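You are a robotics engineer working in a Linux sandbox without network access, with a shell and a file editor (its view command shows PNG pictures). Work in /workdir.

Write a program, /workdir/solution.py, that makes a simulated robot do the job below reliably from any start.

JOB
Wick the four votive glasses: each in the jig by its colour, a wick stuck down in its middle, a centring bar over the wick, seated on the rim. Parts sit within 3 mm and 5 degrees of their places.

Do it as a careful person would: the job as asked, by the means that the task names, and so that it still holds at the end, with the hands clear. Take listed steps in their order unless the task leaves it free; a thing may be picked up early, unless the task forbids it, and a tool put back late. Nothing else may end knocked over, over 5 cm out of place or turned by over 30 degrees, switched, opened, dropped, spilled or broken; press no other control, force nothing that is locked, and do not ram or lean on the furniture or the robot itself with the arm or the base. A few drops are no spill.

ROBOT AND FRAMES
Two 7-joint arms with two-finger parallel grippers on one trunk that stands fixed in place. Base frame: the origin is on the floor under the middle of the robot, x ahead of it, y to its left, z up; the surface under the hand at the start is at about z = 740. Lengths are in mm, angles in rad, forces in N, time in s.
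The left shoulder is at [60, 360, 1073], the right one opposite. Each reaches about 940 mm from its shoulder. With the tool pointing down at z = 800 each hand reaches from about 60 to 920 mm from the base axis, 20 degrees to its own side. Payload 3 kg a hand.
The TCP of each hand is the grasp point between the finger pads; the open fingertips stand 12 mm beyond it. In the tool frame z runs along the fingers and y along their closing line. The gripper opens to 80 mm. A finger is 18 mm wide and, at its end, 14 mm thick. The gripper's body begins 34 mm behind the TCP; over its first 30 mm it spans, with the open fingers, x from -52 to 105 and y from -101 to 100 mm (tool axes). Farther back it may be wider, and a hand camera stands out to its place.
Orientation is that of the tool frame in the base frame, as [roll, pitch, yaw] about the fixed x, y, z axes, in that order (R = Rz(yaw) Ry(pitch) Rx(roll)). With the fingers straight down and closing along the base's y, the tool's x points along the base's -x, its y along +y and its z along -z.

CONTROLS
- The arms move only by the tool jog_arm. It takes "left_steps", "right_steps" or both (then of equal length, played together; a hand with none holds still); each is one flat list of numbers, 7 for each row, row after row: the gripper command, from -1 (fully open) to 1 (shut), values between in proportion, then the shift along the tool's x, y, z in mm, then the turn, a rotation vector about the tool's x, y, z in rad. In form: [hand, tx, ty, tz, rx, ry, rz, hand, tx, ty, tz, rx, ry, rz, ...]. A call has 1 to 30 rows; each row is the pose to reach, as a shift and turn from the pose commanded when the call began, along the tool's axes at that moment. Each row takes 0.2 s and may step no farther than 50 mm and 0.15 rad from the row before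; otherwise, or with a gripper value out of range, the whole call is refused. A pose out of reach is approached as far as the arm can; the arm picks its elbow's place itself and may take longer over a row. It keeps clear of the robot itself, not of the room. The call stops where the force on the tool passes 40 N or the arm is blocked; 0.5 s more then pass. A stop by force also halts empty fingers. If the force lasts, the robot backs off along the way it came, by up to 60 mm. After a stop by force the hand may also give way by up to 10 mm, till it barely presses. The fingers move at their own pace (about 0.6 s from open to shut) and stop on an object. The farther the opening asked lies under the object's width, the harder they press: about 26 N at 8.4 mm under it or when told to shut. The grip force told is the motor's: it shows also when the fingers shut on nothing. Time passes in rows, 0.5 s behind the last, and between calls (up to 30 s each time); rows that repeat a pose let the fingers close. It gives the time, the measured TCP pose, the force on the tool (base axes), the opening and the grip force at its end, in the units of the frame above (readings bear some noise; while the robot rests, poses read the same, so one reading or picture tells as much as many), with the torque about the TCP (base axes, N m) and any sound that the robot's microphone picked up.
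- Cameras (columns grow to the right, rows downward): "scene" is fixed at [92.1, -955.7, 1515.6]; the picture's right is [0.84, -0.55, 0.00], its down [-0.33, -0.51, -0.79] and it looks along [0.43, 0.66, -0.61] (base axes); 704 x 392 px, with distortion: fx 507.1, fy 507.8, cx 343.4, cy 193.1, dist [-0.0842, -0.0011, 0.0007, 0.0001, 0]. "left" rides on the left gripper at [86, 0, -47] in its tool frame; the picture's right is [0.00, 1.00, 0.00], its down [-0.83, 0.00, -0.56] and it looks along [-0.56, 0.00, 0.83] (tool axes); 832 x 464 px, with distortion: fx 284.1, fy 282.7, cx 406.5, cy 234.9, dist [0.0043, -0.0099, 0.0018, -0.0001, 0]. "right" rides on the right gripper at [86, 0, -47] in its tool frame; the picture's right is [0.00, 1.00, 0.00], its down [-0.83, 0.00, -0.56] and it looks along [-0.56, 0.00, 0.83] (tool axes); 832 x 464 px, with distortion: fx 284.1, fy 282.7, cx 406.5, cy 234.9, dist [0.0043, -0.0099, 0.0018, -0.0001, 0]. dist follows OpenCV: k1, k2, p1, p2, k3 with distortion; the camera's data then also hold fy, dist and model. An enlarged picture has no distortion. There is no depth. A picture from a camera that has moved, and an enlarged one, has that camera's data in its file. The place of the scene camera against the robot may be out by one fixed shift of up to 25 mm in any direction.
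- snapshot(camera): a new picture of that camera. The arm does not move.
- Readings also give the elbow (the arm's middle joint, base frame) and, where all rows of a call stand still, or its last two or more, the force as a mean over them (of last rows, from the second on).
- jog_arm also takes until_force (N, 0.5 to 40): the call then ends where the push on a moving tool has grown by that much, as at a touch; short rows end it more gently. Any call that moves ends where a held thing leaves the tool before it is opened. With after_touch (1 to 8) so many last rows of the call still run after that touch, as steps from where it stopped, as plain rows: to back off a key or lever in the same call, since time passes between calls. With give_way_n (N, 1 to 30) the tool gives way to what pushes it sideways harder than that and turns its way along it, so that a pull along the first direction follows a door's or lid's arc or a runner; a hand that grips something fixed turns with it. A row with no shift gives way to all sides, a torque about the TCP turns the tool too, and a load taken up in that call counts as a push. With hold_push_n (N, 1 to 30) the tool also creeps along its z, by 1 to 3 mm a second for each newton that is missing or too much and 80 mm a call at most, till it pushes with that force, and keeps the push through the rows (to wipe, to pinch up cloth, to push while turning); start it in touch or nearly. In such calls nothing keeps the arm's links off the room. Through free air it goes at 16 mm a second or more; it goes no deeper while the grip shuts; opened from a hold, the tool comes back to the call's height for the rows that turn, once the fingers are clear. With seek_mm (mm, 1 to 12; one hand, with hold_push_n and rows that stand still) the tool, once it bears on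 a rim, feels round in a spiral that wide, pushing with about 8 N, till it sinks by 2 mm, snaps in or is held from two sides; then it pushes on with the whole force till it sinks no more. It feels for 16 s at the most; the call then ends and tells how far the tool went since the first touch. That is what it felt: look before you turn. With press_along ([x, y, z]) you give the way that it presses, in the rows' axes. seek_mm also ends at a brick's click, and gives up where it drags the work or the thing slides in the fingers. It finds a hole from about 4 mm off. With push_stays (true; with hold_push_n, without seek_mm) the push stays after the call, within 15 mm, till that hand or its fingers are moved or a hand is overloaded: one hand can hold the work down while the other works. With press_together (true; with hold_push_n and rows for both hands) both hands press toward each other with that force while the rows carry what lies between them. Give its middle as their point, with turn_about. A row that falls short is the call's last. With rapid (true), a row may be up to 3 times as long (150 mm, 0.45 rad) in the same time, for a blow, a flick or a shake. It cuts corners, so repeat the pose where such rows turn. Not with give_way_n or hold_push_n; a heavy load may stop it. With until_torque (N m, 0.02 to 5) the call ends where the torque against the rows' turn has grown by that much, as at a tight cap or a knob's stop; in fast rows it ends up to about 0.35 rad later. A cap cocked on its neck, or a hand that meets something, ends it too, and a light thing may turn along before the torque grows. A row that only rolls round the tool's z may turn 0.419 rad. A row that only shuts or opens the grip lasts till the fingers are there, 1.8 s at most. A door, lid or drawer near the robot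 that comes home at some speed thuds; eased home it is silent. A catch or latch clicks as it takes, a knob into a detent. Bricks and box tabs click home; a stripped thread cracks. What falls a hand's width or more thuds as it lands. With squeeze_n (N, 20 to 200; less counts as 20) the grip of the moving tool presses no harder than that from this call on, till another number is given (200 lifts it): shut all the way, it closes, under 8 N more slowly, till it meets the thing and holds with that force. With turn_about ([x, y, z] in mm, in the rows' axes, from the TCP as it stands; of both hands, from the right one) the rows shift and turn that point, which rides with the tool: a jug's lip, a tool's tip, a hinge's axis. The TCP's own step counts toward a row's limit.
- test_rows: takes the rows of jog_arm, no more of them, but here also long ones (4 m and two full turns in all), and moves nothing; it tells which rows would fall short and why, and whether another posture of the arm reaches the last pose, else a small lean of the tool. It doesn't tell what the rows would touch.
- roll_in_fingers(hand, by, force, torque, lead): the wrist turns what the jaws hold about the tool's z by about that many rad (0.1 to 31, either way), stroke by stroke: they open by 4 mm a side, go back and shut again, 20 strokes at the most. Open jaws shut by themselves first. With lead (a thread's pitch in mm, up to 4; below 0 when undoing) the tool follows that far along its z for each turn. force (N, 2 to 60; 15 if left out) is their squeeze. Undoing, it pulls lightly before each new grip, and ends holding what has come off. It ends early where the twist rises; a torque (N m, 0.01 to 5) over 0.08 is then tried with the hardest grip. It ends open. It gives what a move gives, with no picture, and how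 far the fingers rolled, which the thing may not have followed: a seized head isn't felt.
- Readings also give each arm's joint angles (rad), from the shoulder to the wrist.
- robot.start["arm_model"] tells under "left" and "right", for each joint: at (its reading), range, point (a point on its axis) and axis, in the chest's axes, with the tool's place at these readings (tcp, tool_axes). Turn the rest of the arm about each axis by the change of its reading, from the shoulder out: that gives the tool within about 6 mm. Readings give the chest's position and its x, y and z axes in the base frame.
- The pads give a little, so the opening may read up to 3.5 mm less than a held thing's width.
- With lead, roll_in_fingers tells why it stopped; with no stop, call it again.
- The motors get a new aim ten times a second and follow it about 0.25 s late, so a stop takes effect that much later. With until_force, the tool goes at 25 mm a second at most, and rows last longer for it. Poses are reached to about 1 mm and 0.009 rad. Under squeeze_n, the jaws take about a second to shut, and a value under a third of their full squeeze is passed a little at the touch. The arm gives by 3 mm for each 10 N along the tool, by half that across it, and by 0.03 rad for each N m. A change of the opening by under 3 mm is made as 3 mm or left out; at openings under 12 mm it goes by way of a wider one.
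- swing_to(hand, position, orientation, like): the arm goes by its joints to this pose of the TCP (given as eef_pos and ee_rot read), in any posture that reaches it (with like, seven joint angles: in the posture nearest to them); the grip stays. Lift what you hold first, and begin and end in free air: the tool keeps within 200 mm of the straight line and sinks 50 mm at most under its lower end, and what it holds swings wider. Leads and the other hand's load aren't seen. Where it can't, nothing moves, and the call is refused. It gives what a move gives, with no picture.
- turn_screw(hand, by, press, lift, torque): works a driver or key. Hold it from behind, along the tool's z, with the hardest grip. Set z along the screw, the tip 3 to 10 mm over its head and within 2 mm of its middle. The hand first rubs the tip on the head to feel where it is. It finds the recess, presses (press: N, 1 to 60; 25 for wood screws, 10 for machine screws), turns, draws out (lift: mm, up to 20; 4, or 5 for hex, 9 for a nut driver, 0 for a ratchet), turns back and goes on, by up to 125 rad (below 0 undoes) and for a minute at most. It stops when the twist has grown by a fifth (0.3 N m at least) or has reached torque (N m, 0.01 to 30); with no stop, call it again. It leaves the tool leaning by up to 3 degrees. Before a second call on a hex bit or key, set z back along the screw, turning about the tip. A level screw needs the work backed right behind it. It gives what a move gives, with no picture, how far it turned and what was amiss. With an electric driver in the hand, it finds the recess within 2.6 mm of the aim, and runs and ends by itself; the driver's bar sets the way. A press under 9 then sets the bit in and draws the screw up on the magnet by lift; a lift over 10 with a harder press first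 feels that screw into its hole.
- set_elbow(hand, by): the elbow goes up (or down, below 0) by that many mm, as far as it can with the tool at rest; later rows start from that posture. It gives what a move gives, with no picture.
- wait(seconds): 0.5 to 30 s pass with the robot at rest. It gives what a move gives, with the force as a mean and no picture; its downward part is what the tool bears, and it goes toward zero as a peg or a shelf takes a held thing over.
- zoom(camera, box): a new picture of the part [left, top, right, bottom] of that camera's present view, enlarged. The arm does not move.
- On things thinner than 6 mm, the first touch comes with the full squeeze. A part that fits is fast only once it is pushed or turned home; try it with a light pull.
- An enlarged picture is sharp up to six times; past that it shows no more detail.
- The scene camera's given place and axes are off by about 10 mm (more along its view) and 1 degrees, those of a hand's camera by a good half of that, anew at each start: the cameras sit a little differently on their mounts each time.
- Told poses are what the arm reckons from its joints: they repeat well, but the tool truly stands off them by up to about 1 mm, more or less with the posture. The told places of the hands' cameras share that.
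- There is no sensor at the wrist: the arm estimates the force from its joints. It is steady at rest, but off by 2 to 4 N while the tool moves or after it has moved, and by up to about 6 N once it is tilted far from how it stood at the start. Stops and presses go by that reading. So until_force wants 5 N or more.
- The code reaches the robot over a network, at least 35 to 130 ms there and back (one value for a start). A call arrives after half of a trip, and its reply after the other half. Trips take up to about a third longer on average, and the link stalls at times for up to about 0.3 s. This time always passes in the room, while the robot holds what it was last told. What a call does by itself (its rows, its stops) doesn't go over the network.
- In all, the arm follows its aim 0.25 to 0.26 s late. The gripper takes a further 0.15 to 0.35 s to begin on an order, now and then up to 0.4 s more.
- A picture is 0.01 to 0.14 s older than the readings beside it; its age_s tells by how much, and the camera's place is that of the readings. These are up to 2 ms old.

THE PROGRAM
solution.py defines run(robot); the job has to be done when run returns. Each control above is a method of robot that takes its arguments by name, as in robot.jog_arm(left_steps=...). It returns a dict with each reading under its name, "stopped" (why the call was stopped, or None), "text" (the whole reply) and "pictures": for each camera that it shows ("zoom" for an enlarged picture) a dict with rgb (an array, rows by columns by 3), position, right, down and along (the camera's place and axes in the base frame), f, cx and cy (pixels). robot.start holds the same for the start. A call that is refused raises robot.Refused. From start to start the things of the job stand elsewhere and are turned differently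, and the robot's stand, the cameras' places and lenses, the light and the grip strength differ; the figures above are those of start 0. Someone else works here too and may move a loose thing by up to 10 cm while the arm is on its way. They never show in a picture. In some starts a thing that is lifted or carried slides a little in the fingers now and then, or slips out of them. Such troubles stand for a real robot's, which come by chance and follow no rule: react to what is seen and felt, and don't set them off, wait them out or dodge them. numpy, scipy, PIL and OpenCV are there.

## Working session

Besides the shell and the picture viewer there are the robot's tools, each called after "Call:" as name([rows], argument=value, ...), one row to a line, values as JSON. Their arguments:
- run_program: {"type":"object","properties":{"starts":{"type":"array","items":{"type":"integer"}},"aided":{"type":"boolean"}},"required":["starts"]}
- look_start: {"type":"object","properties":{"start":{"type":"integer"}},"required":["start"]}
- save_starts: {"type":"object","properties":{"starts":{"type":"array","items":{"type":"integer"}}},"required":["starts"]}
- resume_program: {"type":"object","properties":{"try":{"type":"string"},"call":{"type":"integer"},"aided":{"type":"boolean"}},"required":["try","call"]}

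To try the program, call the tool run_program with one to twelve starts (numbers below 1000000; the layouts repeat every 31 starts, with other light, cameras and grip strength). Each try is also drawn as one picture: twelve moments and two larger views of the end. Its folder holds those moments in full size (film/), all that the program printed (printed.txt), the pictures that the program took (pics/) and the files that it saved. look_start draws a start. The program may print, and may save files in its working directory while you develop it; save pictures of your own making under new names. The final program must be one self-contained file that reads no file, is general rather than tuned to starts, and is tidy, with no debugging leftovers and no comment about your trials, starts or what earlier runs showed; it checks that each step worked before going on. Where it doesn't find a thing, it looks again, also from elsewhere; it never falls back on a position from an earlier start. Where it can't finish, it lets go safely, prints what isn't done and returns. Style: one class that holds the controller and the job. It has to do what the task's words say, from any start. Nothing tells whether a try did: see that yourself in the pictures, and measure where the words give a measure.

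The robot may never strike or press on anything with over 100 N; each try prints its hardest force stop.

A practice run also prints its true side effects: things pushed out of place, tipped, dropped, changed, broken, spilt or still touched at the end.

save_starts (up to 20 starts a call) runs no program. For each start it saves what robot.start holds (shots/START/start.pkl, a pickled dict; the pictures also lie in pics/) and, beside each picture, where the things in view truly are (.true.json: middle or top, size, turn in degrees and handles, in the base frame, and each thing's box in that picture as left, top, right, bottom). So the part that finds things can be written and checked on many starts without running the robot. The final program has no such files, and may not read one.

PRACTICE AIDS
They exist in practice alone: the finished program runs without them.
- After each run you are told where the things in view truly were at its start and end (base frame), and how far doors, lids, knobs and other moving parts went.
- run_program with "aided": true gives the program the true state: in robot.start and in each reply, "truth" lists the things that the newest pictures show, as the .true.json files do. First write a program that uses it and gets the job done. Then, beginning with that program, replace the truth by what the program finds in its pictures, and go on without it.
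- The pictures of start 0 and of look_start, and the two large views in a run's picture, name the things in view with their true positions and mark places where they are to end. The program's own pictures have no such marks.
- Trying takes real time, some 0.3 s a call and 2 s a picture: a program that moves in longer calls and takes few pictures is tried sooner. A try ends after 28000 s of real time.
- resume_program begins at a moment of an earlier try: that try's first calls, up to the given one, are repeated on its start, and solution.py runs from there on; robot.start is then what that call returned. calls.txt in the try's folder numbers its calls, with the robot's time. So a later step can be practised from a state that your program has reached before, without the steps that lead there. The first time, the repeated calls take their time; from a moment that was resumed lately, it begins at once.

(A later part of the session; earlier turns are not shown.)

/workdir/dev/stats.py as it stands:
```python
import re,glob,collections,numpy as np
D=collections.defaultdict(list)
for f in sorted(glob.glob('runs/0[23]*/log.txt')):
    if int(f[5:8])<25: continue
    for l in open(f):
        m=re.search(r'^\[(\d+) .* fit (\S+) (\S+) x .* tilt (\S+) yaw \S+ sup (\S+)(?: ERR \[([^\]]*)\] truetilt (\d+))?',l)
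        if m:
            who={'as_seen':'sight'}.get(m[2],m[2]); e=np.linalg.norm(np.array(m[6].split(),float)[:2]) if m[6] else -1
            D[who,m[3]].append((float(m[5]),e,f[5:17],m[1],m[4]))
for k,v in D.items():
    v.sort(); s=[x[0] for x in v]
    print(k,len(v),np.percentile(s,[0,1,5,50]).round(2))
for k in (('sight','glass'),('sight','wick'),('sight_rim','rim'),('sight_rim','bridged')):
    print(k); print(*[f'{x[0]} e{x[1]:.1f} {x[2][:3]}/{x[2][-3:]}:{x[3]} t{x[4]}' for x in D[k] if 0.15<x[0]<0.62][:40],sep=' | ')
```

Call:
run_program(starts=[486,1058,1030,1072,1002,1119,1116,1037,1100,1107,1021,1029], aided=true)

```text
start 486: the program ran to its end; ended at 345 s after 210 calls; force stops 0; side effects: none; picture: runs/044_start486/film.png
truly, at the start (base frame, mm): green votive glass middle [691.0, 216.0, 771.0], turned -8.0 degrees; votive wick middle [675.0, -331.0, 790.0], turned -93.0 degrees; centring bar middle [557.0, -407.0, 748.0], turned 115.0 degrees; pink votive glass middle [573.0, 133.0, 771.0], turned 143.0 degrees; votive wick middle [729.0, -334.0, 790.0], turned -93.0 degrees; centring bar middle [629.0, -593.0, 748.0], turned 13.0 degrees; blue votive glass middle [459.0, 246.0, 771.0], turned 40.0 degrees; votive wick middle [783.0, -338.0, 790.0], turned -93.0 degrees; centring bar middle [805.0, -500.0, 748.0], turned -123.0 degrees; yellow votive glass middle [698.0, 106.0, 771.0], turned 66.0 degrees; votive wick middle [837.0, -341.0, 790.0], turned -93.0 degrees; centring bar middle [727.0, -597.0, 748.0], turned -10.0 degrees; leaflet middle [890.0, -61.0, 873.0], turned -89.0 degrees; release board middle [755.0, -336.0, 742.0], turned -93.0 degrees
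truly, at the end (base frame, mm): green votive glass middle [621.0, 22.0, 779.0], turned -28.0 degrees; votive wick middle [483.0, 17.0, 786.0], turned -53.0 degrees; centring bar middle [620.0, -145.0, 814.0], turned -180.0 degrees; pink votive glass middle [621.0, -61.0, 779.0], turned 133.0 degrees; votive wick middle [483.0, -83.0, 786.0], turned -63.0 degrees; centring bar middle [621.0, 23.0, 814.0], turned 0.0 degrees; blue votive glass middle [621.0, -145.0, 779.0], turned 20.0 degrees; votive wick middle [483.0, -183.0, 786.0], turned -73.0 degrees; centring bar middle [621.0, -229.0, 814.0], turned -180.0 degrees; yellow votive glass middle [621.0, -229.0, 779.0], turned 66.0 degrees; votive wick middle [483.0, -283.0, 786.0], turned -83.0 degrees; centring bar middle [620.0, -62.0, 814.0], turned 0.0 degrees; leaflet middle [890.0, -61.0, 873.0], turned -89.0 degrees; release board middle [754.0, -336.0, 742.0], turned -93.0 degrees
Not done: yellow wick stuck down, blue wick stuck down, pink wick stuck down, green wick stuck down.

start 1058: the program ran to its end; ended at 467 s after 269 calls; force stops 0; side effects: none; picture: runs/044_start1058/film.png
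truly, at the start (base frame, mm): green votive glass middle [705.0, 182.0, 771.0], turned 27.0 degrees; votive wick middle [754.0, -333.0, 790.0], turned -98.0 degrees; centring bar middle [511.0, -403.0, 748.0], turned 114.0 degrees; pink votive glass middle [545.0, 61.0, 771.0], turned -148.0 degrees; votive wick middle [808.0, -340.0, 790.0], turned -98.0 degrees; centring bar middle [603.0, -446.0, 748.0], turned -83.0 degrees; blue votive glass middle [457.0, 200.0, 771.0], turned 112.0 degrees; votive wick middle [861.0, -348.0, 790.0], turned -98.0 degrees; centring bar middle [645.0, -410.0, 748.0], turned -86.0 degrees; yellow votive glass middle [826.0, -7.0, 771.0], turned -165.0 degrees; votive wick middle [914.0, -355.0, 790.0], turned -98.0 degrees; centring bar middle [792.0, -459.0, 748.0], turned -108.0 degrees
truly, at the end (base frame, mm): green votive glass middle [671.0, -28.0, 779.0], turned 6.0 degrees; votive wick middle [538.0, -28.0, 786.0], turned -67.0 degrees; centring bar middle [671.0, -112.0, 814.0], turned 180.0 degrees; pink votive glass middle [671.0, -111.0, 779.0], turned 115.0 degrees; votive wick middle [532.0, -133.0, 786.0], turned -77.0 degrees; centring bar middle [670.0, -279.0, 814.0], turned 180.0 degrees; blue votive glass middle [670.0, -195.0, 779.0], turned 73.0 degrees; votive wick middle [533.0, -234.0, 786.0], turned -83.0 degrees; centring bar middle [670.0, -195.0, 814.0], turned -179.0 degrees; yellow votive glass middle [671.0, -279.0, 779.0], turned -106.0 degrees; votive wick middle [473.0, -294.0, 786.0], turned -39.0 degrees; centring bar middle [671.0, -28.0, 814.0], turned -180.0 degrees; release board middle [833.0, -344.0, 742.0], turned -99.0 degrees; leaflet middle [972.0, -16.0, 873.0], turned -90.0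 degrees
Trying again: a glass slipped out of the fingers.
Trying again: a glass is no longer where it was seen.
Not done: yellow wick stuck down, blue wick stuck down, pink wick stuck down, green wick stuck down.

start 1030: the program ran to its end; ended at 416 s after 253 calls; force stops 0; side effects: none; picture: runs/044_start1030/film.png
truly, at the start (base frame, mm): green votive glass middle [708.0, 162.0, 771.0], turned -22.0 degrees; votive wick middle [630.0, -436.0, 790.0], turned -89.0 degrees; centring bar middle [633.0, -709.0, 748.0], turned -176.0 degrees; pink votive glass middle [530.0, 69.0, 771.0], turned -86.0 degrees; votive wick middle [684.0, -435.0, 790.0], turned -89.0 degrees; centring bar middle [584.0, -533.0, 748.0], turned -121.0 degrees; blue votive glass middle [546.0, 240.0, 771.0], turned 177.0 degrees; votive wick middle [738.0, -434.0, 790.0], turned -89.0 degrees; centring bar middle [627.0, -631.0, 748.0], turned -128.0 degrees; yellow votive glass middle [710.0, 36.0, 771.0], turned 72.0 degrees; votive wick middle [792.0, -433.0, 790.0], turned -89.0 degrees; centring bar middle [898.0, -571.0, 748.0], turned 164.0 degrees; leaflet middle [885.0, -110.0, 873.0], turned -85.0 degrees
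truly, at the end (base frame, mm): green votive glass middle [621.0, -77.0, 779.0], turned -53.0 degrees; votive wick middle [483.0, -85.0, 786.0], turned -52.0 degrees; centring bar middle [621.0, -76.0, 814.0], turned -179.0 degrees; pink votive glass middle [621.0, -161.0, 779.0], turned -102.0 degrees; votive wick middle [482.0, -184.0, 786.0], turned -63.0 degrees; centring bar middle [621.0, -161.0, 814.0], turned 180.0 degrees; blue votive glass middle [620.0, -246.0, 779.0], turned 118.0 degrees; votive wick middle [482.0, -284.0, 786.0], turned -73.0 degrees; centring bar middle [621.0, -245.0, 814.0], turned -180.0 degrees; yellow votive glass middle [620.0, -329.0, 779.0], turned 52.0 degrees; votive wick middle [482.0, -384.0, 786.0], turned -93.0 degrees; centring bar middle [620.0, -329.0, 814.0], turned 0.0 degrees; release board middle [709.0, -434.0, 742.0], turned -89.0 degrees; leaflet middle [885.0, -110.0, 873.0], turned -85.0 degrees
Trying again: a glass is no longer where it was seen.
Not done: yellow wick stuck down, blue wick stuck down, pink wick stuck down, green wick stuck down.

start 1072: the program ran to its end; ended at 403 s after 243 calls; force stops 0; side effects: none; picture: runs/044_start1072/film.png
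truly, at the start (base frame, mm): green votive glass middle [768.0, 107.0, 771.0], turned 43.0 degrees; votive wick middle [723.0, -437.0, 790.0], turned -105.0 degrees; centring bar middle [561.0, -638.0, 748.0], turned -4.0 degrees; pink votive glass middle [470.0, 59.0, 771.0], turned 171.0 degrees; votive wick middle [775.0, -451.0, 790.0], turned -105.0 degrees; centring bar middle [589.0, -561.0, 748.0], turned -109.0 degrees; blue votive glass middle [645.0, 199.0, 771.0], turned 170.0 degrees; votive wick middle [827.0, -466.0, 790.0], turned -105.0 degrees; centring bar middle [621.0, -458.0, 748.0], turned -81.0 degrees; yellow votive glass middle [788.0, -41.0, 771.0], turned 95.0 degrees; votive wick middle [879.0, -480.0, 790.0], turned -105.0 degrees; centring bar middle [821.0, -702.0, 748.0], turned -28.0 degrees; release board middle [800.0, -458.0, 742.0], turned -105.0 degrees
truly, at the end (base frame, mm): green votive glass middle [671.0, -77.0, 779.0], turned 32.0 degrees; votive wick middle [533.0, -84.0, 786.0], turned -64.0 degrees; centring bar middle [671.0, -77.0, 814.0], turned 0.0 degrees; pink votive glass middle [670.0, -161.0, 779.0], turned 151.0 degrees; votive wick middle [533.0, -184.0, 786.0], turned -74.0 degrees; centring bar middle [671.0, -246.0, 814.0], turned -180.0 degrees; blue votive glass middle [671.0, -245.0, 779.0], turned 121.0 degrees; votive wick middle [533.0, -284.0, 786.0], turned -84.0 degrees; centring bar middle [671.0, -329.0, 814.0], turned 0.0 degrees; yellow votive glass middle [671.0, -329.0, 779.0], turned 75.0 degrees; votive wick middle [533.0, -384.0, 786.0], turned -58.0 degrees; centring bar middle [670.0, -162.0, 814.0], turned 180.0 degrees; release board middle [800.0, -458.0, 742.0], turned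 -105.0 degrees; leaflet middle [964.0, -126.0, 873.0], turned -89.0 degrees
Not done: yellow wick stuck down, blue wick stuck down, pink wick stuck down, green wick stuck down.

start 1002: the program ran to its end; ended at 379 s after 236 calls; force stops 0; side effects: none; picture: runs/044_start1002/film.png
truly, at the start (base frame, mm): green votive glass middle [686.0, 162.0, 771.0], turned 96.0 degrees; votive wick middle [635.0, -412.0, 790.0], turned -76.0 degrees; centring bar middle [470.0, -509.0, 748.0], turned -53.0 degrees; pink votive glass middle [470.0, 113.0, 771.0], turned -157.0 degrees; votive wick middle [687.0, -399.0, 790.0], turned -76.0 degrees; centring bar middle [535.0, -383.0, 748.0], turned -68.0 degrees; blue votive glass middle [491.0, 229.0, 771.0], turned -89.0 degrees; votive wick middle [740.0, -386.0, 790.0], turned -76.0 degrees; centring bar middle [752.0, -558.0, 748.0], turned -105.0 degrees; yellow votive glass middle [723.0, -32.0, 771.0], turned -103.0 degrees; votive wick middle [792.0, -373.0, 790.0], turned -76.0 degrees; centring bar middle [824.0, -520.0, 748.0], turned -5.0 degrees; release board middle [713.0, -392.0, 742.0], turned -76.0 degrees; leaflet middle [958.0, -260.0, 873.0], turned -91.0 degrees
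truly, at the end (base frame, mm): green votive glass middle [621.0, -27.0, 779.0], turned 86.0 degrees; votive wick middle [484.0, -32.0, 786.0], turned -25.0 degrees; centring bar middle [620.0, -110.0, 814.0], turned 0.0 degrees; pink votive glass middle [621.0, -111.0, 779.0], turned -167.0 degrees; votive wick middle [483.0, -133.0, 786.0], turned -35.0 degrees; centring bar middle [621.0, -195.0, 814.0], turned 0.0 degrees; blue votive glass middle [621.0, -195.0, 779.0], turned -139.0 degrees; votive wick middle [482.0, -233.0, 786.0], turned -68.0 degrees; centring bar middle [621.0, -279.0, 814.0], turned -180.0 degrees; yellow votive glass middle [621.0, -279.0, 779.0], turned -118.0 degrees; votive wick middle [442.0, -313.0, 786.0], turned -68.0 degrees; centring bar middle [620.0, -26.0, 814.0], turned 0.0 degrees; release board middle [712.0, -392.0, 742.0], turned -76.0 degrees; leaflet middle [958.0, -260.0, 873.0], turned -91.0 degrees
Trying again: a glass slipped out of the fingers.
Not done: yellow wick stuck down, blue wick stuck down, pink wick stuck down, green wick stuck down.

start 1119: the program ran to its end; ended at 364 s after 231 calls; force stops 0; side effects: none; picture: runs/044_start1119/film.png
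truly, at the start (base frame, mm): green votive glass middle [652.0, 290.0, 771.0], turned 54.0 degrees; votive wick middle [539.0, -403.0, 790.0], turned -91.0 degrees; centring bar middle [563.0, -485.0, 748.0], turned 151.0 degrees; pink votive glass middle [547.0, 53.0, 771.0], turned -77.0 degrees; votive wick middle [593.0, -404.0, 790.0], turned -91.0 degrees; centring bar middle [615.0, -575.0, 748.0], turned -86.0 degrees; blue votive glass middle [569.0, 196.0, 771.0], turned 178.0 degrees; votive wick middle [647.0, -404.0, 790.0], turned -91.0 degrees; centring bar middle [664.0, -529.0, 748.0], turned 105.0 degrees; yellow votive glass middle [710.0, 166.0, 771.0], turned -66.0 degrees; votive wick middle [701.0, -405.0, 790.0], turned -91.0 degrees; centring bar middle [779.0, -490.0, 748.0], turned -169.0 degrees; release board middle [619.0, -404.0, 742.0], turned -91.0 degrees
truly, at the end (base frame, mm): green votive glass middle [671.0, -27.0, 779.0], turned 24.0 degrees; votive wick middle [532.0, -34.0, 786.0], turned -55.0 degrees; centring bar middle [670.0, -27.0, 814.0], turned -180.0 degrees; pink votive glass middle [671.0, -111.0, 779.0], turned -87.0 degrees; votive wick middle [532.0, -134.0, 786.0], turned -64.0 degrees; centring bar middle [670.0, -196.0, 814.0], turned 0.0 degrees; blue votive glass middle [671.0, -196.0, 779.0], turned 138.0 degrees; votive wick middle [532.0, -233.0, 786.0], turned -74.0 degrees; centring bar middle [670.0, -279.0, 814.0], turned 180.0 degrees; yellow votive glass middle [671.0, -279.0, 779.0], turned -116.0 degrees; votive wick middle [472.0, -294.0, 786.0], turned -74.0 degrees; centring bar middle [670.0, -111.0, 814.0], turned -180.0 degrees; release board middle [619.0, -403.0, 742.0], turned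 -91.0 degrees; leaflet middle [951.0, -94.0, 873.0], turned -92.0 degrees
Not done: yellow wick stuck down, blue wick stuck down, pink wick stuck down, green wick stuck down.

start 1116: the program ran to its end; ended at 334 s after 209 calls; force stops 0; side effects: none; picture: runs/044_start1116/film.png
truly, at the start (base frame, mm): green votive glass middle [735.0, 197.0, 771.0], turned 124.0 degrees; votive wick middle [611.0, -497.0, 790.0], turned -85.0 degrees; centring bar middle [513.0, -551.0, 748.0], turned 163.0 degrees; pink votive glass middle [381.0, -34.0, 771.0], turned 179.0 degrees; votive wick middle [665.0, -492.0, 790.0], turned -85.0 degrees; centring bar middle [606.0, -615.0, 748.0], turned 128.0 degrees; blue votive glass middle [500.0, 80.0, 771.0], turned 16.0 degrees; votive wick middle [719.0, -488.0, 790.0], turned -85.0 degrees; centring bar middle [782.0, -607.0, 748.0], turned -122.0 degrees; yellow votive glass middle [757.0, 45.0, 771.0], turned 43.0 degrees; votive wick middle [772.0, -483.0, 790.0], turned -85.0 degrees; centring bar middle [782.0, -680.0, 748.0], turned -159.0 degrees
truly, at the end (base frame, mm): green votive glass middle [621.0, -127.0, 779.0], turned 94.0 degrees; votive wick middle [483.0, -133.0, 786.0], turned -34.0 degrees; centring bar middle [621.0, -127.0, 814.0], turned 180.0 degrees; pink votive glass middle [621.0, -211.0, 779.0], turned 150.0 degrees; votive wick middle [483.0, -233.0, 786.0], turned -57.0 degrees; centring bar middle [621.0, -211.0, 814.0], turned -180.0 degrees; blue votive glass middle [621.0, -295.0, 779.0], turned -14.0 degrees; votive wick middle [483.0, -333.0, 786.0], turned -77.0 degrees; centring bar middle [621.0, -295.0, 814.0], turned -180.0 degrees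; yellow votive glass middle [621.0, -379.0, 779.0], turned 23.0 degrees; votive wick middle [482.0, -433.0, 786.0], turned -87.0 degrees; centring bar middle [621.0, -378.0, 814.0], turned -180.0 degrees; release board middle [691.0, -490.0, 742.0], turned -85.0 degrees; leaflet middle [927.0, -328.0, 873.0], turned -92.0 degrees
Not done: yellow wick stuck down, blue wick stuck down, pink wick stuck down, green wick stuck down.

start 1037: the program ran to its end; ended at 373 s after 228 calls; force stops 0; side effects: none; picture: runs/044_start1037/film.png
truly, at the start (base frame, mm): green votive glass middle [853.0, 109.0, 771.0], turned -113.0 degrees; votive wick middle [565.0, -423.0, 790.0], turned -108.0 degrees; centring bar middle [591.0, -587.0, 748.0], turned -167.0 degrees; pink votive glass middle [585.0, 54.0, 771.0], turned 86.0 degrees; votive wick middle [616.0, -439.0, 790.0], turned -108.0 degrees; centring bar middle [690.0, -625.0, 748.0], turned -75.0 degrees; blue votive glass middle [670.0, 166.0, 771.0], turned -63.0 degrees; votive wick middle [668.0, -456.0, 790.0], turned -108.0 degrees; centring bar middle [841.0, -457.0, 748.0], turned -74.0 degrees; yellow votive glass middle [746.0, 19.0, 771.0], turned -180.0 degrees; votive wick middle [719.0, -472.0, 790.0], turned -108.0 degrees; centring bar middle [846.0, -613.0, 748.0], turned -97.0 degrees; release board middle [641.0, -447.0, 742.0], turned -108.0 degrees; leaflet middle [903.0, -177.0, 873.0], turned -86.0 degrees
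truly, at the end (base frame, mm): green votive glass middle [671.0, -77.0, 779.0], turned -132.0 degrees; votive wick middle [533.0, -84.0, 786.0], turned -67.0 degrees; centring bar middle [670.0, -78.0, 814.0], turned 180.0 degrees; pink votive glass middle [671.0, -161.0, 779.0], turned 66.0 degrees; votive wick middle [533.0, -184.0, 786.0], turned -77.0 degrees; centring bar middle [671.0, -161.0, 814.0], turned 0.0 degrees; blue votive glass middle [671.0, -245.0, 779.0], turned -103.0 degrees; votive wick middle [532.0, -284.0, 786.0], turned -87.0 degrees; centring bar middle [671.0, -246.0, 814.0], turned 0.0 degrees; yellow votive glass middle [671.0, -329.0, 779.0], turned 160.0 degrees; votive wick middle [473.0, -345.0, 786.0], turned -97.0 degrees; centring bar middle [672.0, -329.0, 814.0], turned 180.0 degrees; release board middle [641.0, -447.0, 742.0], turned -108.0 degrees; leaflet middle [903.0, -177.0, 873.0], turned -86.0 degrees
Not done: yellow wick stuck down, blue wick stuck down, pink wick stuck down, green wick stuck down.

start 1100: the program ran to its end; ended at 416 s after 239 calls; force stops 0; side effects: none; picture: runs/044_start1100/film.png
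truly, at the start (base frame, mm): green votive glass middle [652.0, 52.0, 771.0], turned 89.0 degrees; votive wick middle [619.0, -496.0, 790.0], turned -95.0 degrees; centring bar middle [489.0, -574.0, 748.0], turned -135.0 degrees; pink votive glass middle [481.0, -13.0, 771.0], turned -174.0 degrees; votive wick middle [673.0, -502.0, 790.0], turned -95.0 degrees; centring bar middle [646.0, -611.0, 748.0], turned -64.0 degrees; blue votive glass middle [539.0, 125.0, 771.0], turned 112.0 degrees; votive wick middle [727.0, -507.0, 790.0], turned -95.0 degrees; centring bar middle [765.0, -666.0, 748.0], turned -109.0 degrees; yellow votive glass middle [720.0, -155.0, 771.0], turned 87.0 degrees; votive wick middle [780.0, -512.0, 790.0], turned -95.0 degrees; centring bar middle [894.0, -575.0, 748.0], turned -91.0 degrees; leaflet middle [890.0, -222.0, 873.0], turned -94.0 degrees; release board middle [699.0, -504.0, 742.0], turned -95.0 degrees
truly, at the end (base frame, mm): green votive glass middle [620.0, -127.0, 779.0], turned 81.0 degrees; votive wick middle [483.0, -133.0, 786.0], turned -47.0 degrees; centring bar middle [620.0, -379.0, 814.0], turned -180.0 degrees; pink votive glass middle [621.0, -211.0, 779.0], turned 156.0 degrees; votive wick middle [482.0, -233.0, 786.0], turned -66.0 degrees; centring bar middle [621.0, -211.0, 814.0], turned 0.0 degrees; blue votive glass middle [620.0, -295.0, 779.0], turned 62.0 degrees; votive wick middle [442.0, -313.0, 786.0], turned -78.0 degrees; centring bar middle [620.0, -296.0, 814.0], turned -180.0 degrees; yellow votive glass middle [621.0, -379.0, 779.0], turned 77.0 degrees; votive wick middle [422.0, -513.0, 786.0], turned -108.0 degrees; centring bar middle [620.0, -127.0, 814.0], turned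 0.0 degrees; release board middle [698.0, -504.0, 742.0], turned -95.0 degrees; leaflet middle [890.0, -222.0, 873.0], turned -94.0 degrees
Not done: yellow wick stuck down, blue wick stuck down, pink wick stuck down, green wick stuck down.

start 1107: the program ran to its end; ended at 368 s after 224 calls; force stops 0; side effects: none; picture: runs/044_start1107/film.png
truly, at the start (base frame, mm): green votive glass middle [789.0, 242.0, 771.0], turned -10.0 degrees; votive wick middle [708.0, -419.0, 790.0], turned -84.0 degrees; centring bar middle [562.0, -411.0, 748.0], turned -173.0 degrees; pink votive glass middle [533.0, 64.0, 771.0], turned -66.0 degrees; votive wick middle [762.0, -413.0, 790.0], turned -84.0 degrees; centring bar middle [507.0, -553.0, 748.0], turned -57.0 degrees; blue votive glass middle [573.0, 154.0, 771.0], turned -29.0 degrees; votive wick middle [816.0, -407.0, 790.0], turned -84.0 degrees; centring bar middle [811.0, -528.0, 748.0], turned -97.0 degrees; yellow votive glass middle [762.0, 36.0, 771.0], turned 161.0 degrees; votive wick middle [869.0, -401.0, 790.0], turned -84.0 degrees; centring bar middle [672.0, -508.0, 748.0], turned -122.0 degrees; release board middle [788.0, -410.0, 742.0], turned -84.0 degrees; leaflet middle [943.0, -109.0, 873.0], turned -96.0 degrees
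truly, at the end (base frame, mm): green votive glass middle [621.0, -27.0, 779.0], turned -30.0 degrees; votive wick middle [483.0, -33.0, 786.0], turned -34.0 degrees; centring bar middle [621.0, -27.0, 814.0], turned 180.0 degrees; pink votive glass middle [621.0, -111.0, 779.0], turned -76.0 degrees; votive wick middle [484.0, -133.0, 786.0], turned -45.0 degrees; centring bar middle [621.0, -111.0, 814.0], turned 0.0 degrees; blue votive glass middle [620.0, -195.0, 779.0], turned -80.0 degrees; votive wick middle [483.0, -233.0, 786.0], turned -65.0 degrees; centring bar middle [621.0, -279.0, 814.0], turned -180.0 degrees; yellow votive glass middle [621.0, -279.0, 779.0], turned 141.0 degrees; votive wick middle [483.0, -332.0, 786.0], turned -25.0 degrees; centring bar middle [620.0, -196.0, 814.0], turned 180.0 degrees; release board middle [787.0, -410.0, 742.0], turned -84.0 degrees; leaflet middle [943.0, -109.0, 873.0], turned -96.0 degrees
Not done: yellow wick stuck down, blue wick stuck down, pink wick stuck down, green wick stuck down.

start 1021: the program ran to its end; ended at 388 s after 234 calls; force stops 0; side effects: none; picture: runs/044_start1021/film.png
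truly, at the start (base frame, mm): green votive glass middle [762.0, 145.0, 771.0], turned -155.0 degrees; votive wick middle [630.0, -401.0, 790.0], turned -96.0 degrees; centring bar middle [592.0, -503.0, 748.0], turned 31.0 degrees; pink votive glass middle [498.0, -19.0, 771.0], turned -55.0 degrees; votive wick middle [684.0, -407.0, 790.0], turned -96.0 degrees; centring bar middle [669.0, -566.0, 748.0], turned -69.0 degrees; blue votive glass middle [763.0, 243.0, 771.0], turned -86.0 degrees; votive wick middle [738.0, -412.0, 790.0], turned -96.0 degrees; centring bar middle [859.0, -483.0, 748.0], turned -77.0 degrees; yellow votive glass middle [769.0, 41.0, 771.0], turned 2.0 degrees; votive wick middle [791.0, -418.0, 790.0], turned -96.0 degrees; centring bar middle [780.0, -638.0, 748.0], turned -14.0 degrees
truly, at the end (base frame, mm): green votive glass middle [671.0, -27.0, 779.0], turned -165.0 degrees; votive wick middle [533.0, -34.0, 786.0], turned -59.0 degrees; centring bar middle [670.0, -27.0, 814.0], turned 0.0 degrees; pink votive glass middle [671.0, -111.0, 779.0], turned -55.0 degrees; votive wick middle [533.0, -134.0, 786.0], turned -69.0 degrees; centring bar middle [671.0, -195.0, 814.0], turned 0.0 degrees; blue votive glass middle [671.0, -194.0, 779.0], turned -136.0 degrees; votive wick middle [533.0, -234.0, 786.0], turned -79.0 degrees; centring bar middle [671.0, -279.0, 814.0], turned 0.0 degrees; yellow votive glass middle [671.0, -279.0, 779.0], turned -38.0 degrees; votive wick middle [512.0, -333.0, 786.0], turned -89.0 degrees; centring bar middle [671.0, -111.0, 814.0], turned 0.0 degrees; release board middle [710.0, -410.0, 742.0], turned -96.0 degrees; leaflet middle [991.0, -165.0, 873.0], turned -84.0 degrees
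Not done: yellow wick stuck down, blue wick stuck down, pink wick stuck down, green wick stuck down.

start 1029: the program ran to its end; ended at 391 s after 234 calls; force stops 0; side effects: none; picture: runs/044_start1029/film.png
truly, at the start (base frame, mm): green votive glass middle [675.0, 212.0, 771.0], turned 166.0 degrees; votive wick middle [472.0, -434.0, 790.0], turned -122.0 degrees; centring bar middle [479.0, -721.0, 748.0], turned -158.0 degrees; pink votive glass middle [579.0, 72.0, 771.0], turned 21.0 degrees; votive wick middle [518.0, -463.0, 790.0], turned -122.0 degrees; centring bar middle [612.0, -688.0, 748.0], turned -114.0 degrees; blue votive glass middle [539.0, 173.0, 771.0], turned 49.0 degrees; votive wick middle [564.0, -491.0, 790.0], turned -122.0 degrees; centring bar middle [682.0, -627.0, 748.0], turned 99.0 degrees; yellow votive glass middle [605.0, -16.0, 771.0], turned -179.0 degrees; votive wick middle [610.0, -520.0, 790.0], turned -122.0 degrees; centring bar middle [869.0, -598.0, 748.0], turned -111.0 degrees; leaflet middle [857.0, -187.0, 873.0], turned -81.0 degrees; release board middle [540.0, -477.0, 742.0], turned -122.0 degrees
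truly, at the end (base frame, mm): green votive glass middle [621.0, -128.0, 779.0], turned 135.0 degrees; votive wick middle [482.0, -133.0, 786.0], turned -80.0 degrees; centring bar middle [620.0, -128.0, 814.0], turned -180.0 degrees; pink votive glass middle [621.0, -211.0, 779.0], turned -8.0 degrees; votive wick middle [482.0, -233.0, 786.0], turned -100.0 degrees; centring bar middle [620.0, -294.0, 814.0], turned -180.0 degrees; blue votive glass middle [621.0, -294.0, 779.0], turned -1.0 degrees; votive wick middle [442.0, -314.0, 786.0], turned -87.0 degrees; centring bar middle [620.0, -380.0, 814.0], turned 180.0 degrees; yellow votive glass middle [621.0, -379.0, 779.0], turned 152.0 degrees; votive wick middle [402.0, -194.0, 786.0], turned -77.0 degrees; centring bar middle [621.0, -211.0, 814.0], turned 0.0 degrees; release board middle [540.0, -477.0, 742.0], turned -122.0 degrees; leaflet middle [857.0, -187.0, 873.0], turned -81.0 degrees
Not done: yellow wick stuck down, blue wick stuck down, pink wick stuck down, green wick stuck down.
```

```bash
cd /workdir && cat build.sh && wc -l src/* && python3 dev/stats.py 2>&1 | tail -40; ls
```

```text
#!/bin/bash
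cd /workdir; cat src/p1.py src/p2.py src/p3.py src/p4.py > solution.py
[ "$1" = final ] || cat src/dbg.py >> solution.py
python3 -c "import solution"
  159 src/dbg.py
  440 src/p1.py
  203 src/p2.py
  189 src/p3.py
  840 src/p4.py
 1831 total
('sight', 'glass') 728 [-0.03  0.04  0.43  0.9 ]
('<genexpr>', 'glass') 1372 [0.   0.07 0.12 0.43]
('seat_glass', 'jig') 376 [0.31 0.46 0.56 0.78]
('sight_held', 'glass') 1128 [0.33 0.51 0.57 0.86]
('sight_rim', 'rim') 582 [0.32 0.7  0.75 0.91]
('find_mouth', 'rim') 42 [0.39 0.41 0.44 0.76]
('sight', 'wick') 207 [0.16 0.19 0.68 0.85]
('sight_held', 'pinched') 324 [0.66 0.7  0.73 0.82]
('sight', 'bar') 496 [0.06 0.24 0.35 0.87]
('sight_held', 'bar') 348 [0.28 0.76 0.88 0.95]
('sight_rim', 'bridged') 331 [0.66 0.68 0.73 0.91]
('set_wick_down', 'wick') 44 [0.58 0.62 0.74 0.88]
('search_jig', 'upper') 126 [0.24 0.27 0.29 0.36]
('sight_fallen', 'upper') 5 [-0.02 -0.02 -0.02  0.24]
('sight_fallen', 'bar') 32 [0.21 0.22 0.25 0.41]
('check_bar', 'bar') 136 [0.72 0.77 0.8  0.88]
('rolled_over', 'bar') 92 [0.19 0.23 0.3  0.42]
('search_jig', 'bar') 58 [0.08 0.09 0.1  0.28]
('sight', 'glass')
0.35 e-1.0 025/426:256 t0.0 | 0.37 e0.4 025/429:282 t0.0 | 0.37 e1.8 025/429:294 t0.0 | 0.38 e0.6 029/425:145 tnan | 0.38 e4.5 025/430:181 t93.0 | 0.39 e-1.0 025/426:268 t0.0 | 0.39 e4.0 025/430:194 t92.9 | 0.4 e-1.0 025/424:207 t0.0 | 0.4 e-1.0 025/424:219 t0.0 | 0.4 e-1.0 026/426:170 t0.0 | 0.4 e1.1 026/426:80 t73.1 | 0.4 e1.9 025/422:254 t0.0 | 0.4 e3.4 025/430:207 t93.3 | 0.41 e-1.0 025/424:231 t0.0 | 0.41 e1.9 025/431:204 t89.6 | 0.42 e-1.0 025/424:195 t0.0 | 0.42 e-1.0 025/426:244 t0.0 | 0.42 e2.1 025/422:241 t0.0 | 0.44 e0.9 029/425:129 t0.0 | 0.44 e3.0 025/426:212 t90.1 | 0.45 e0.2 025/430:135 t89.8 | 0.45 e3.9 026/429:158 t90.0 | 0.45 e4.9 035/465:155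 t89.5 | 0.46 e-1.0 026/426:153 t0.0 | 0.46 e0.3 035/468:117 t0.0 | 0.46 e0.4 026/425:190 t0.0 | 0.46 e2.2 026/425:177 t0.0 | 0.47 e-1.0 026/426:136 t0.0 | 0.48 e0.8 026/425:164 t0.0 | 0.49 e-1.0 026/426:117 t0.0 | 0.49 e0.5 025/422:205 t0.0 | 0.49 e2.7 026/425:203 t0.0 | 0.49 e4.6 026/436:218 t90.0 | 0.5 e0.3 025/429:249 t0.0 | 0.5 e0.5 026/426:91 t0.0 | 0.5 e1.3 027/426:168 t0.0 | 0.51 e0.6 025/429:261 t0.0 | 0.51 e2.2 035/470:203 t91.2 | 0.51 e3.0 025/422:217 t0.0 | 0.51 e9.0 025/429:207 t8.2
('sight', 'wick')
0.16 e173.5 034/455:212 t0.0 | 0.16 e175.3 034/458:184 t0.0 | 0.19 e176.0 034/458:214 t0.0 | 0.21 e240.4 034/458:314 t0.0 | 0.45 e0.6 033/455:348 t0.0 | 0.45 e2.8 034/455:164 t0.0 | 0.47 e0.5 033/455:403 t0.0 | 0.48 e0.3 033/455:458 t0.0
('sight_rim', 'rim')
0.32 e0.5 025/422:229 t0.0 | 0.38 e0.4 025/429:270 t0.0 | 0.39 e-1.0 025/424:182 t0.0 | 0.39 e-1.0 026/426:100 t0.0
('sight_rim', 'bridged')

build.sh
dev
pics
runs
shots
solution.py
src
start0
```

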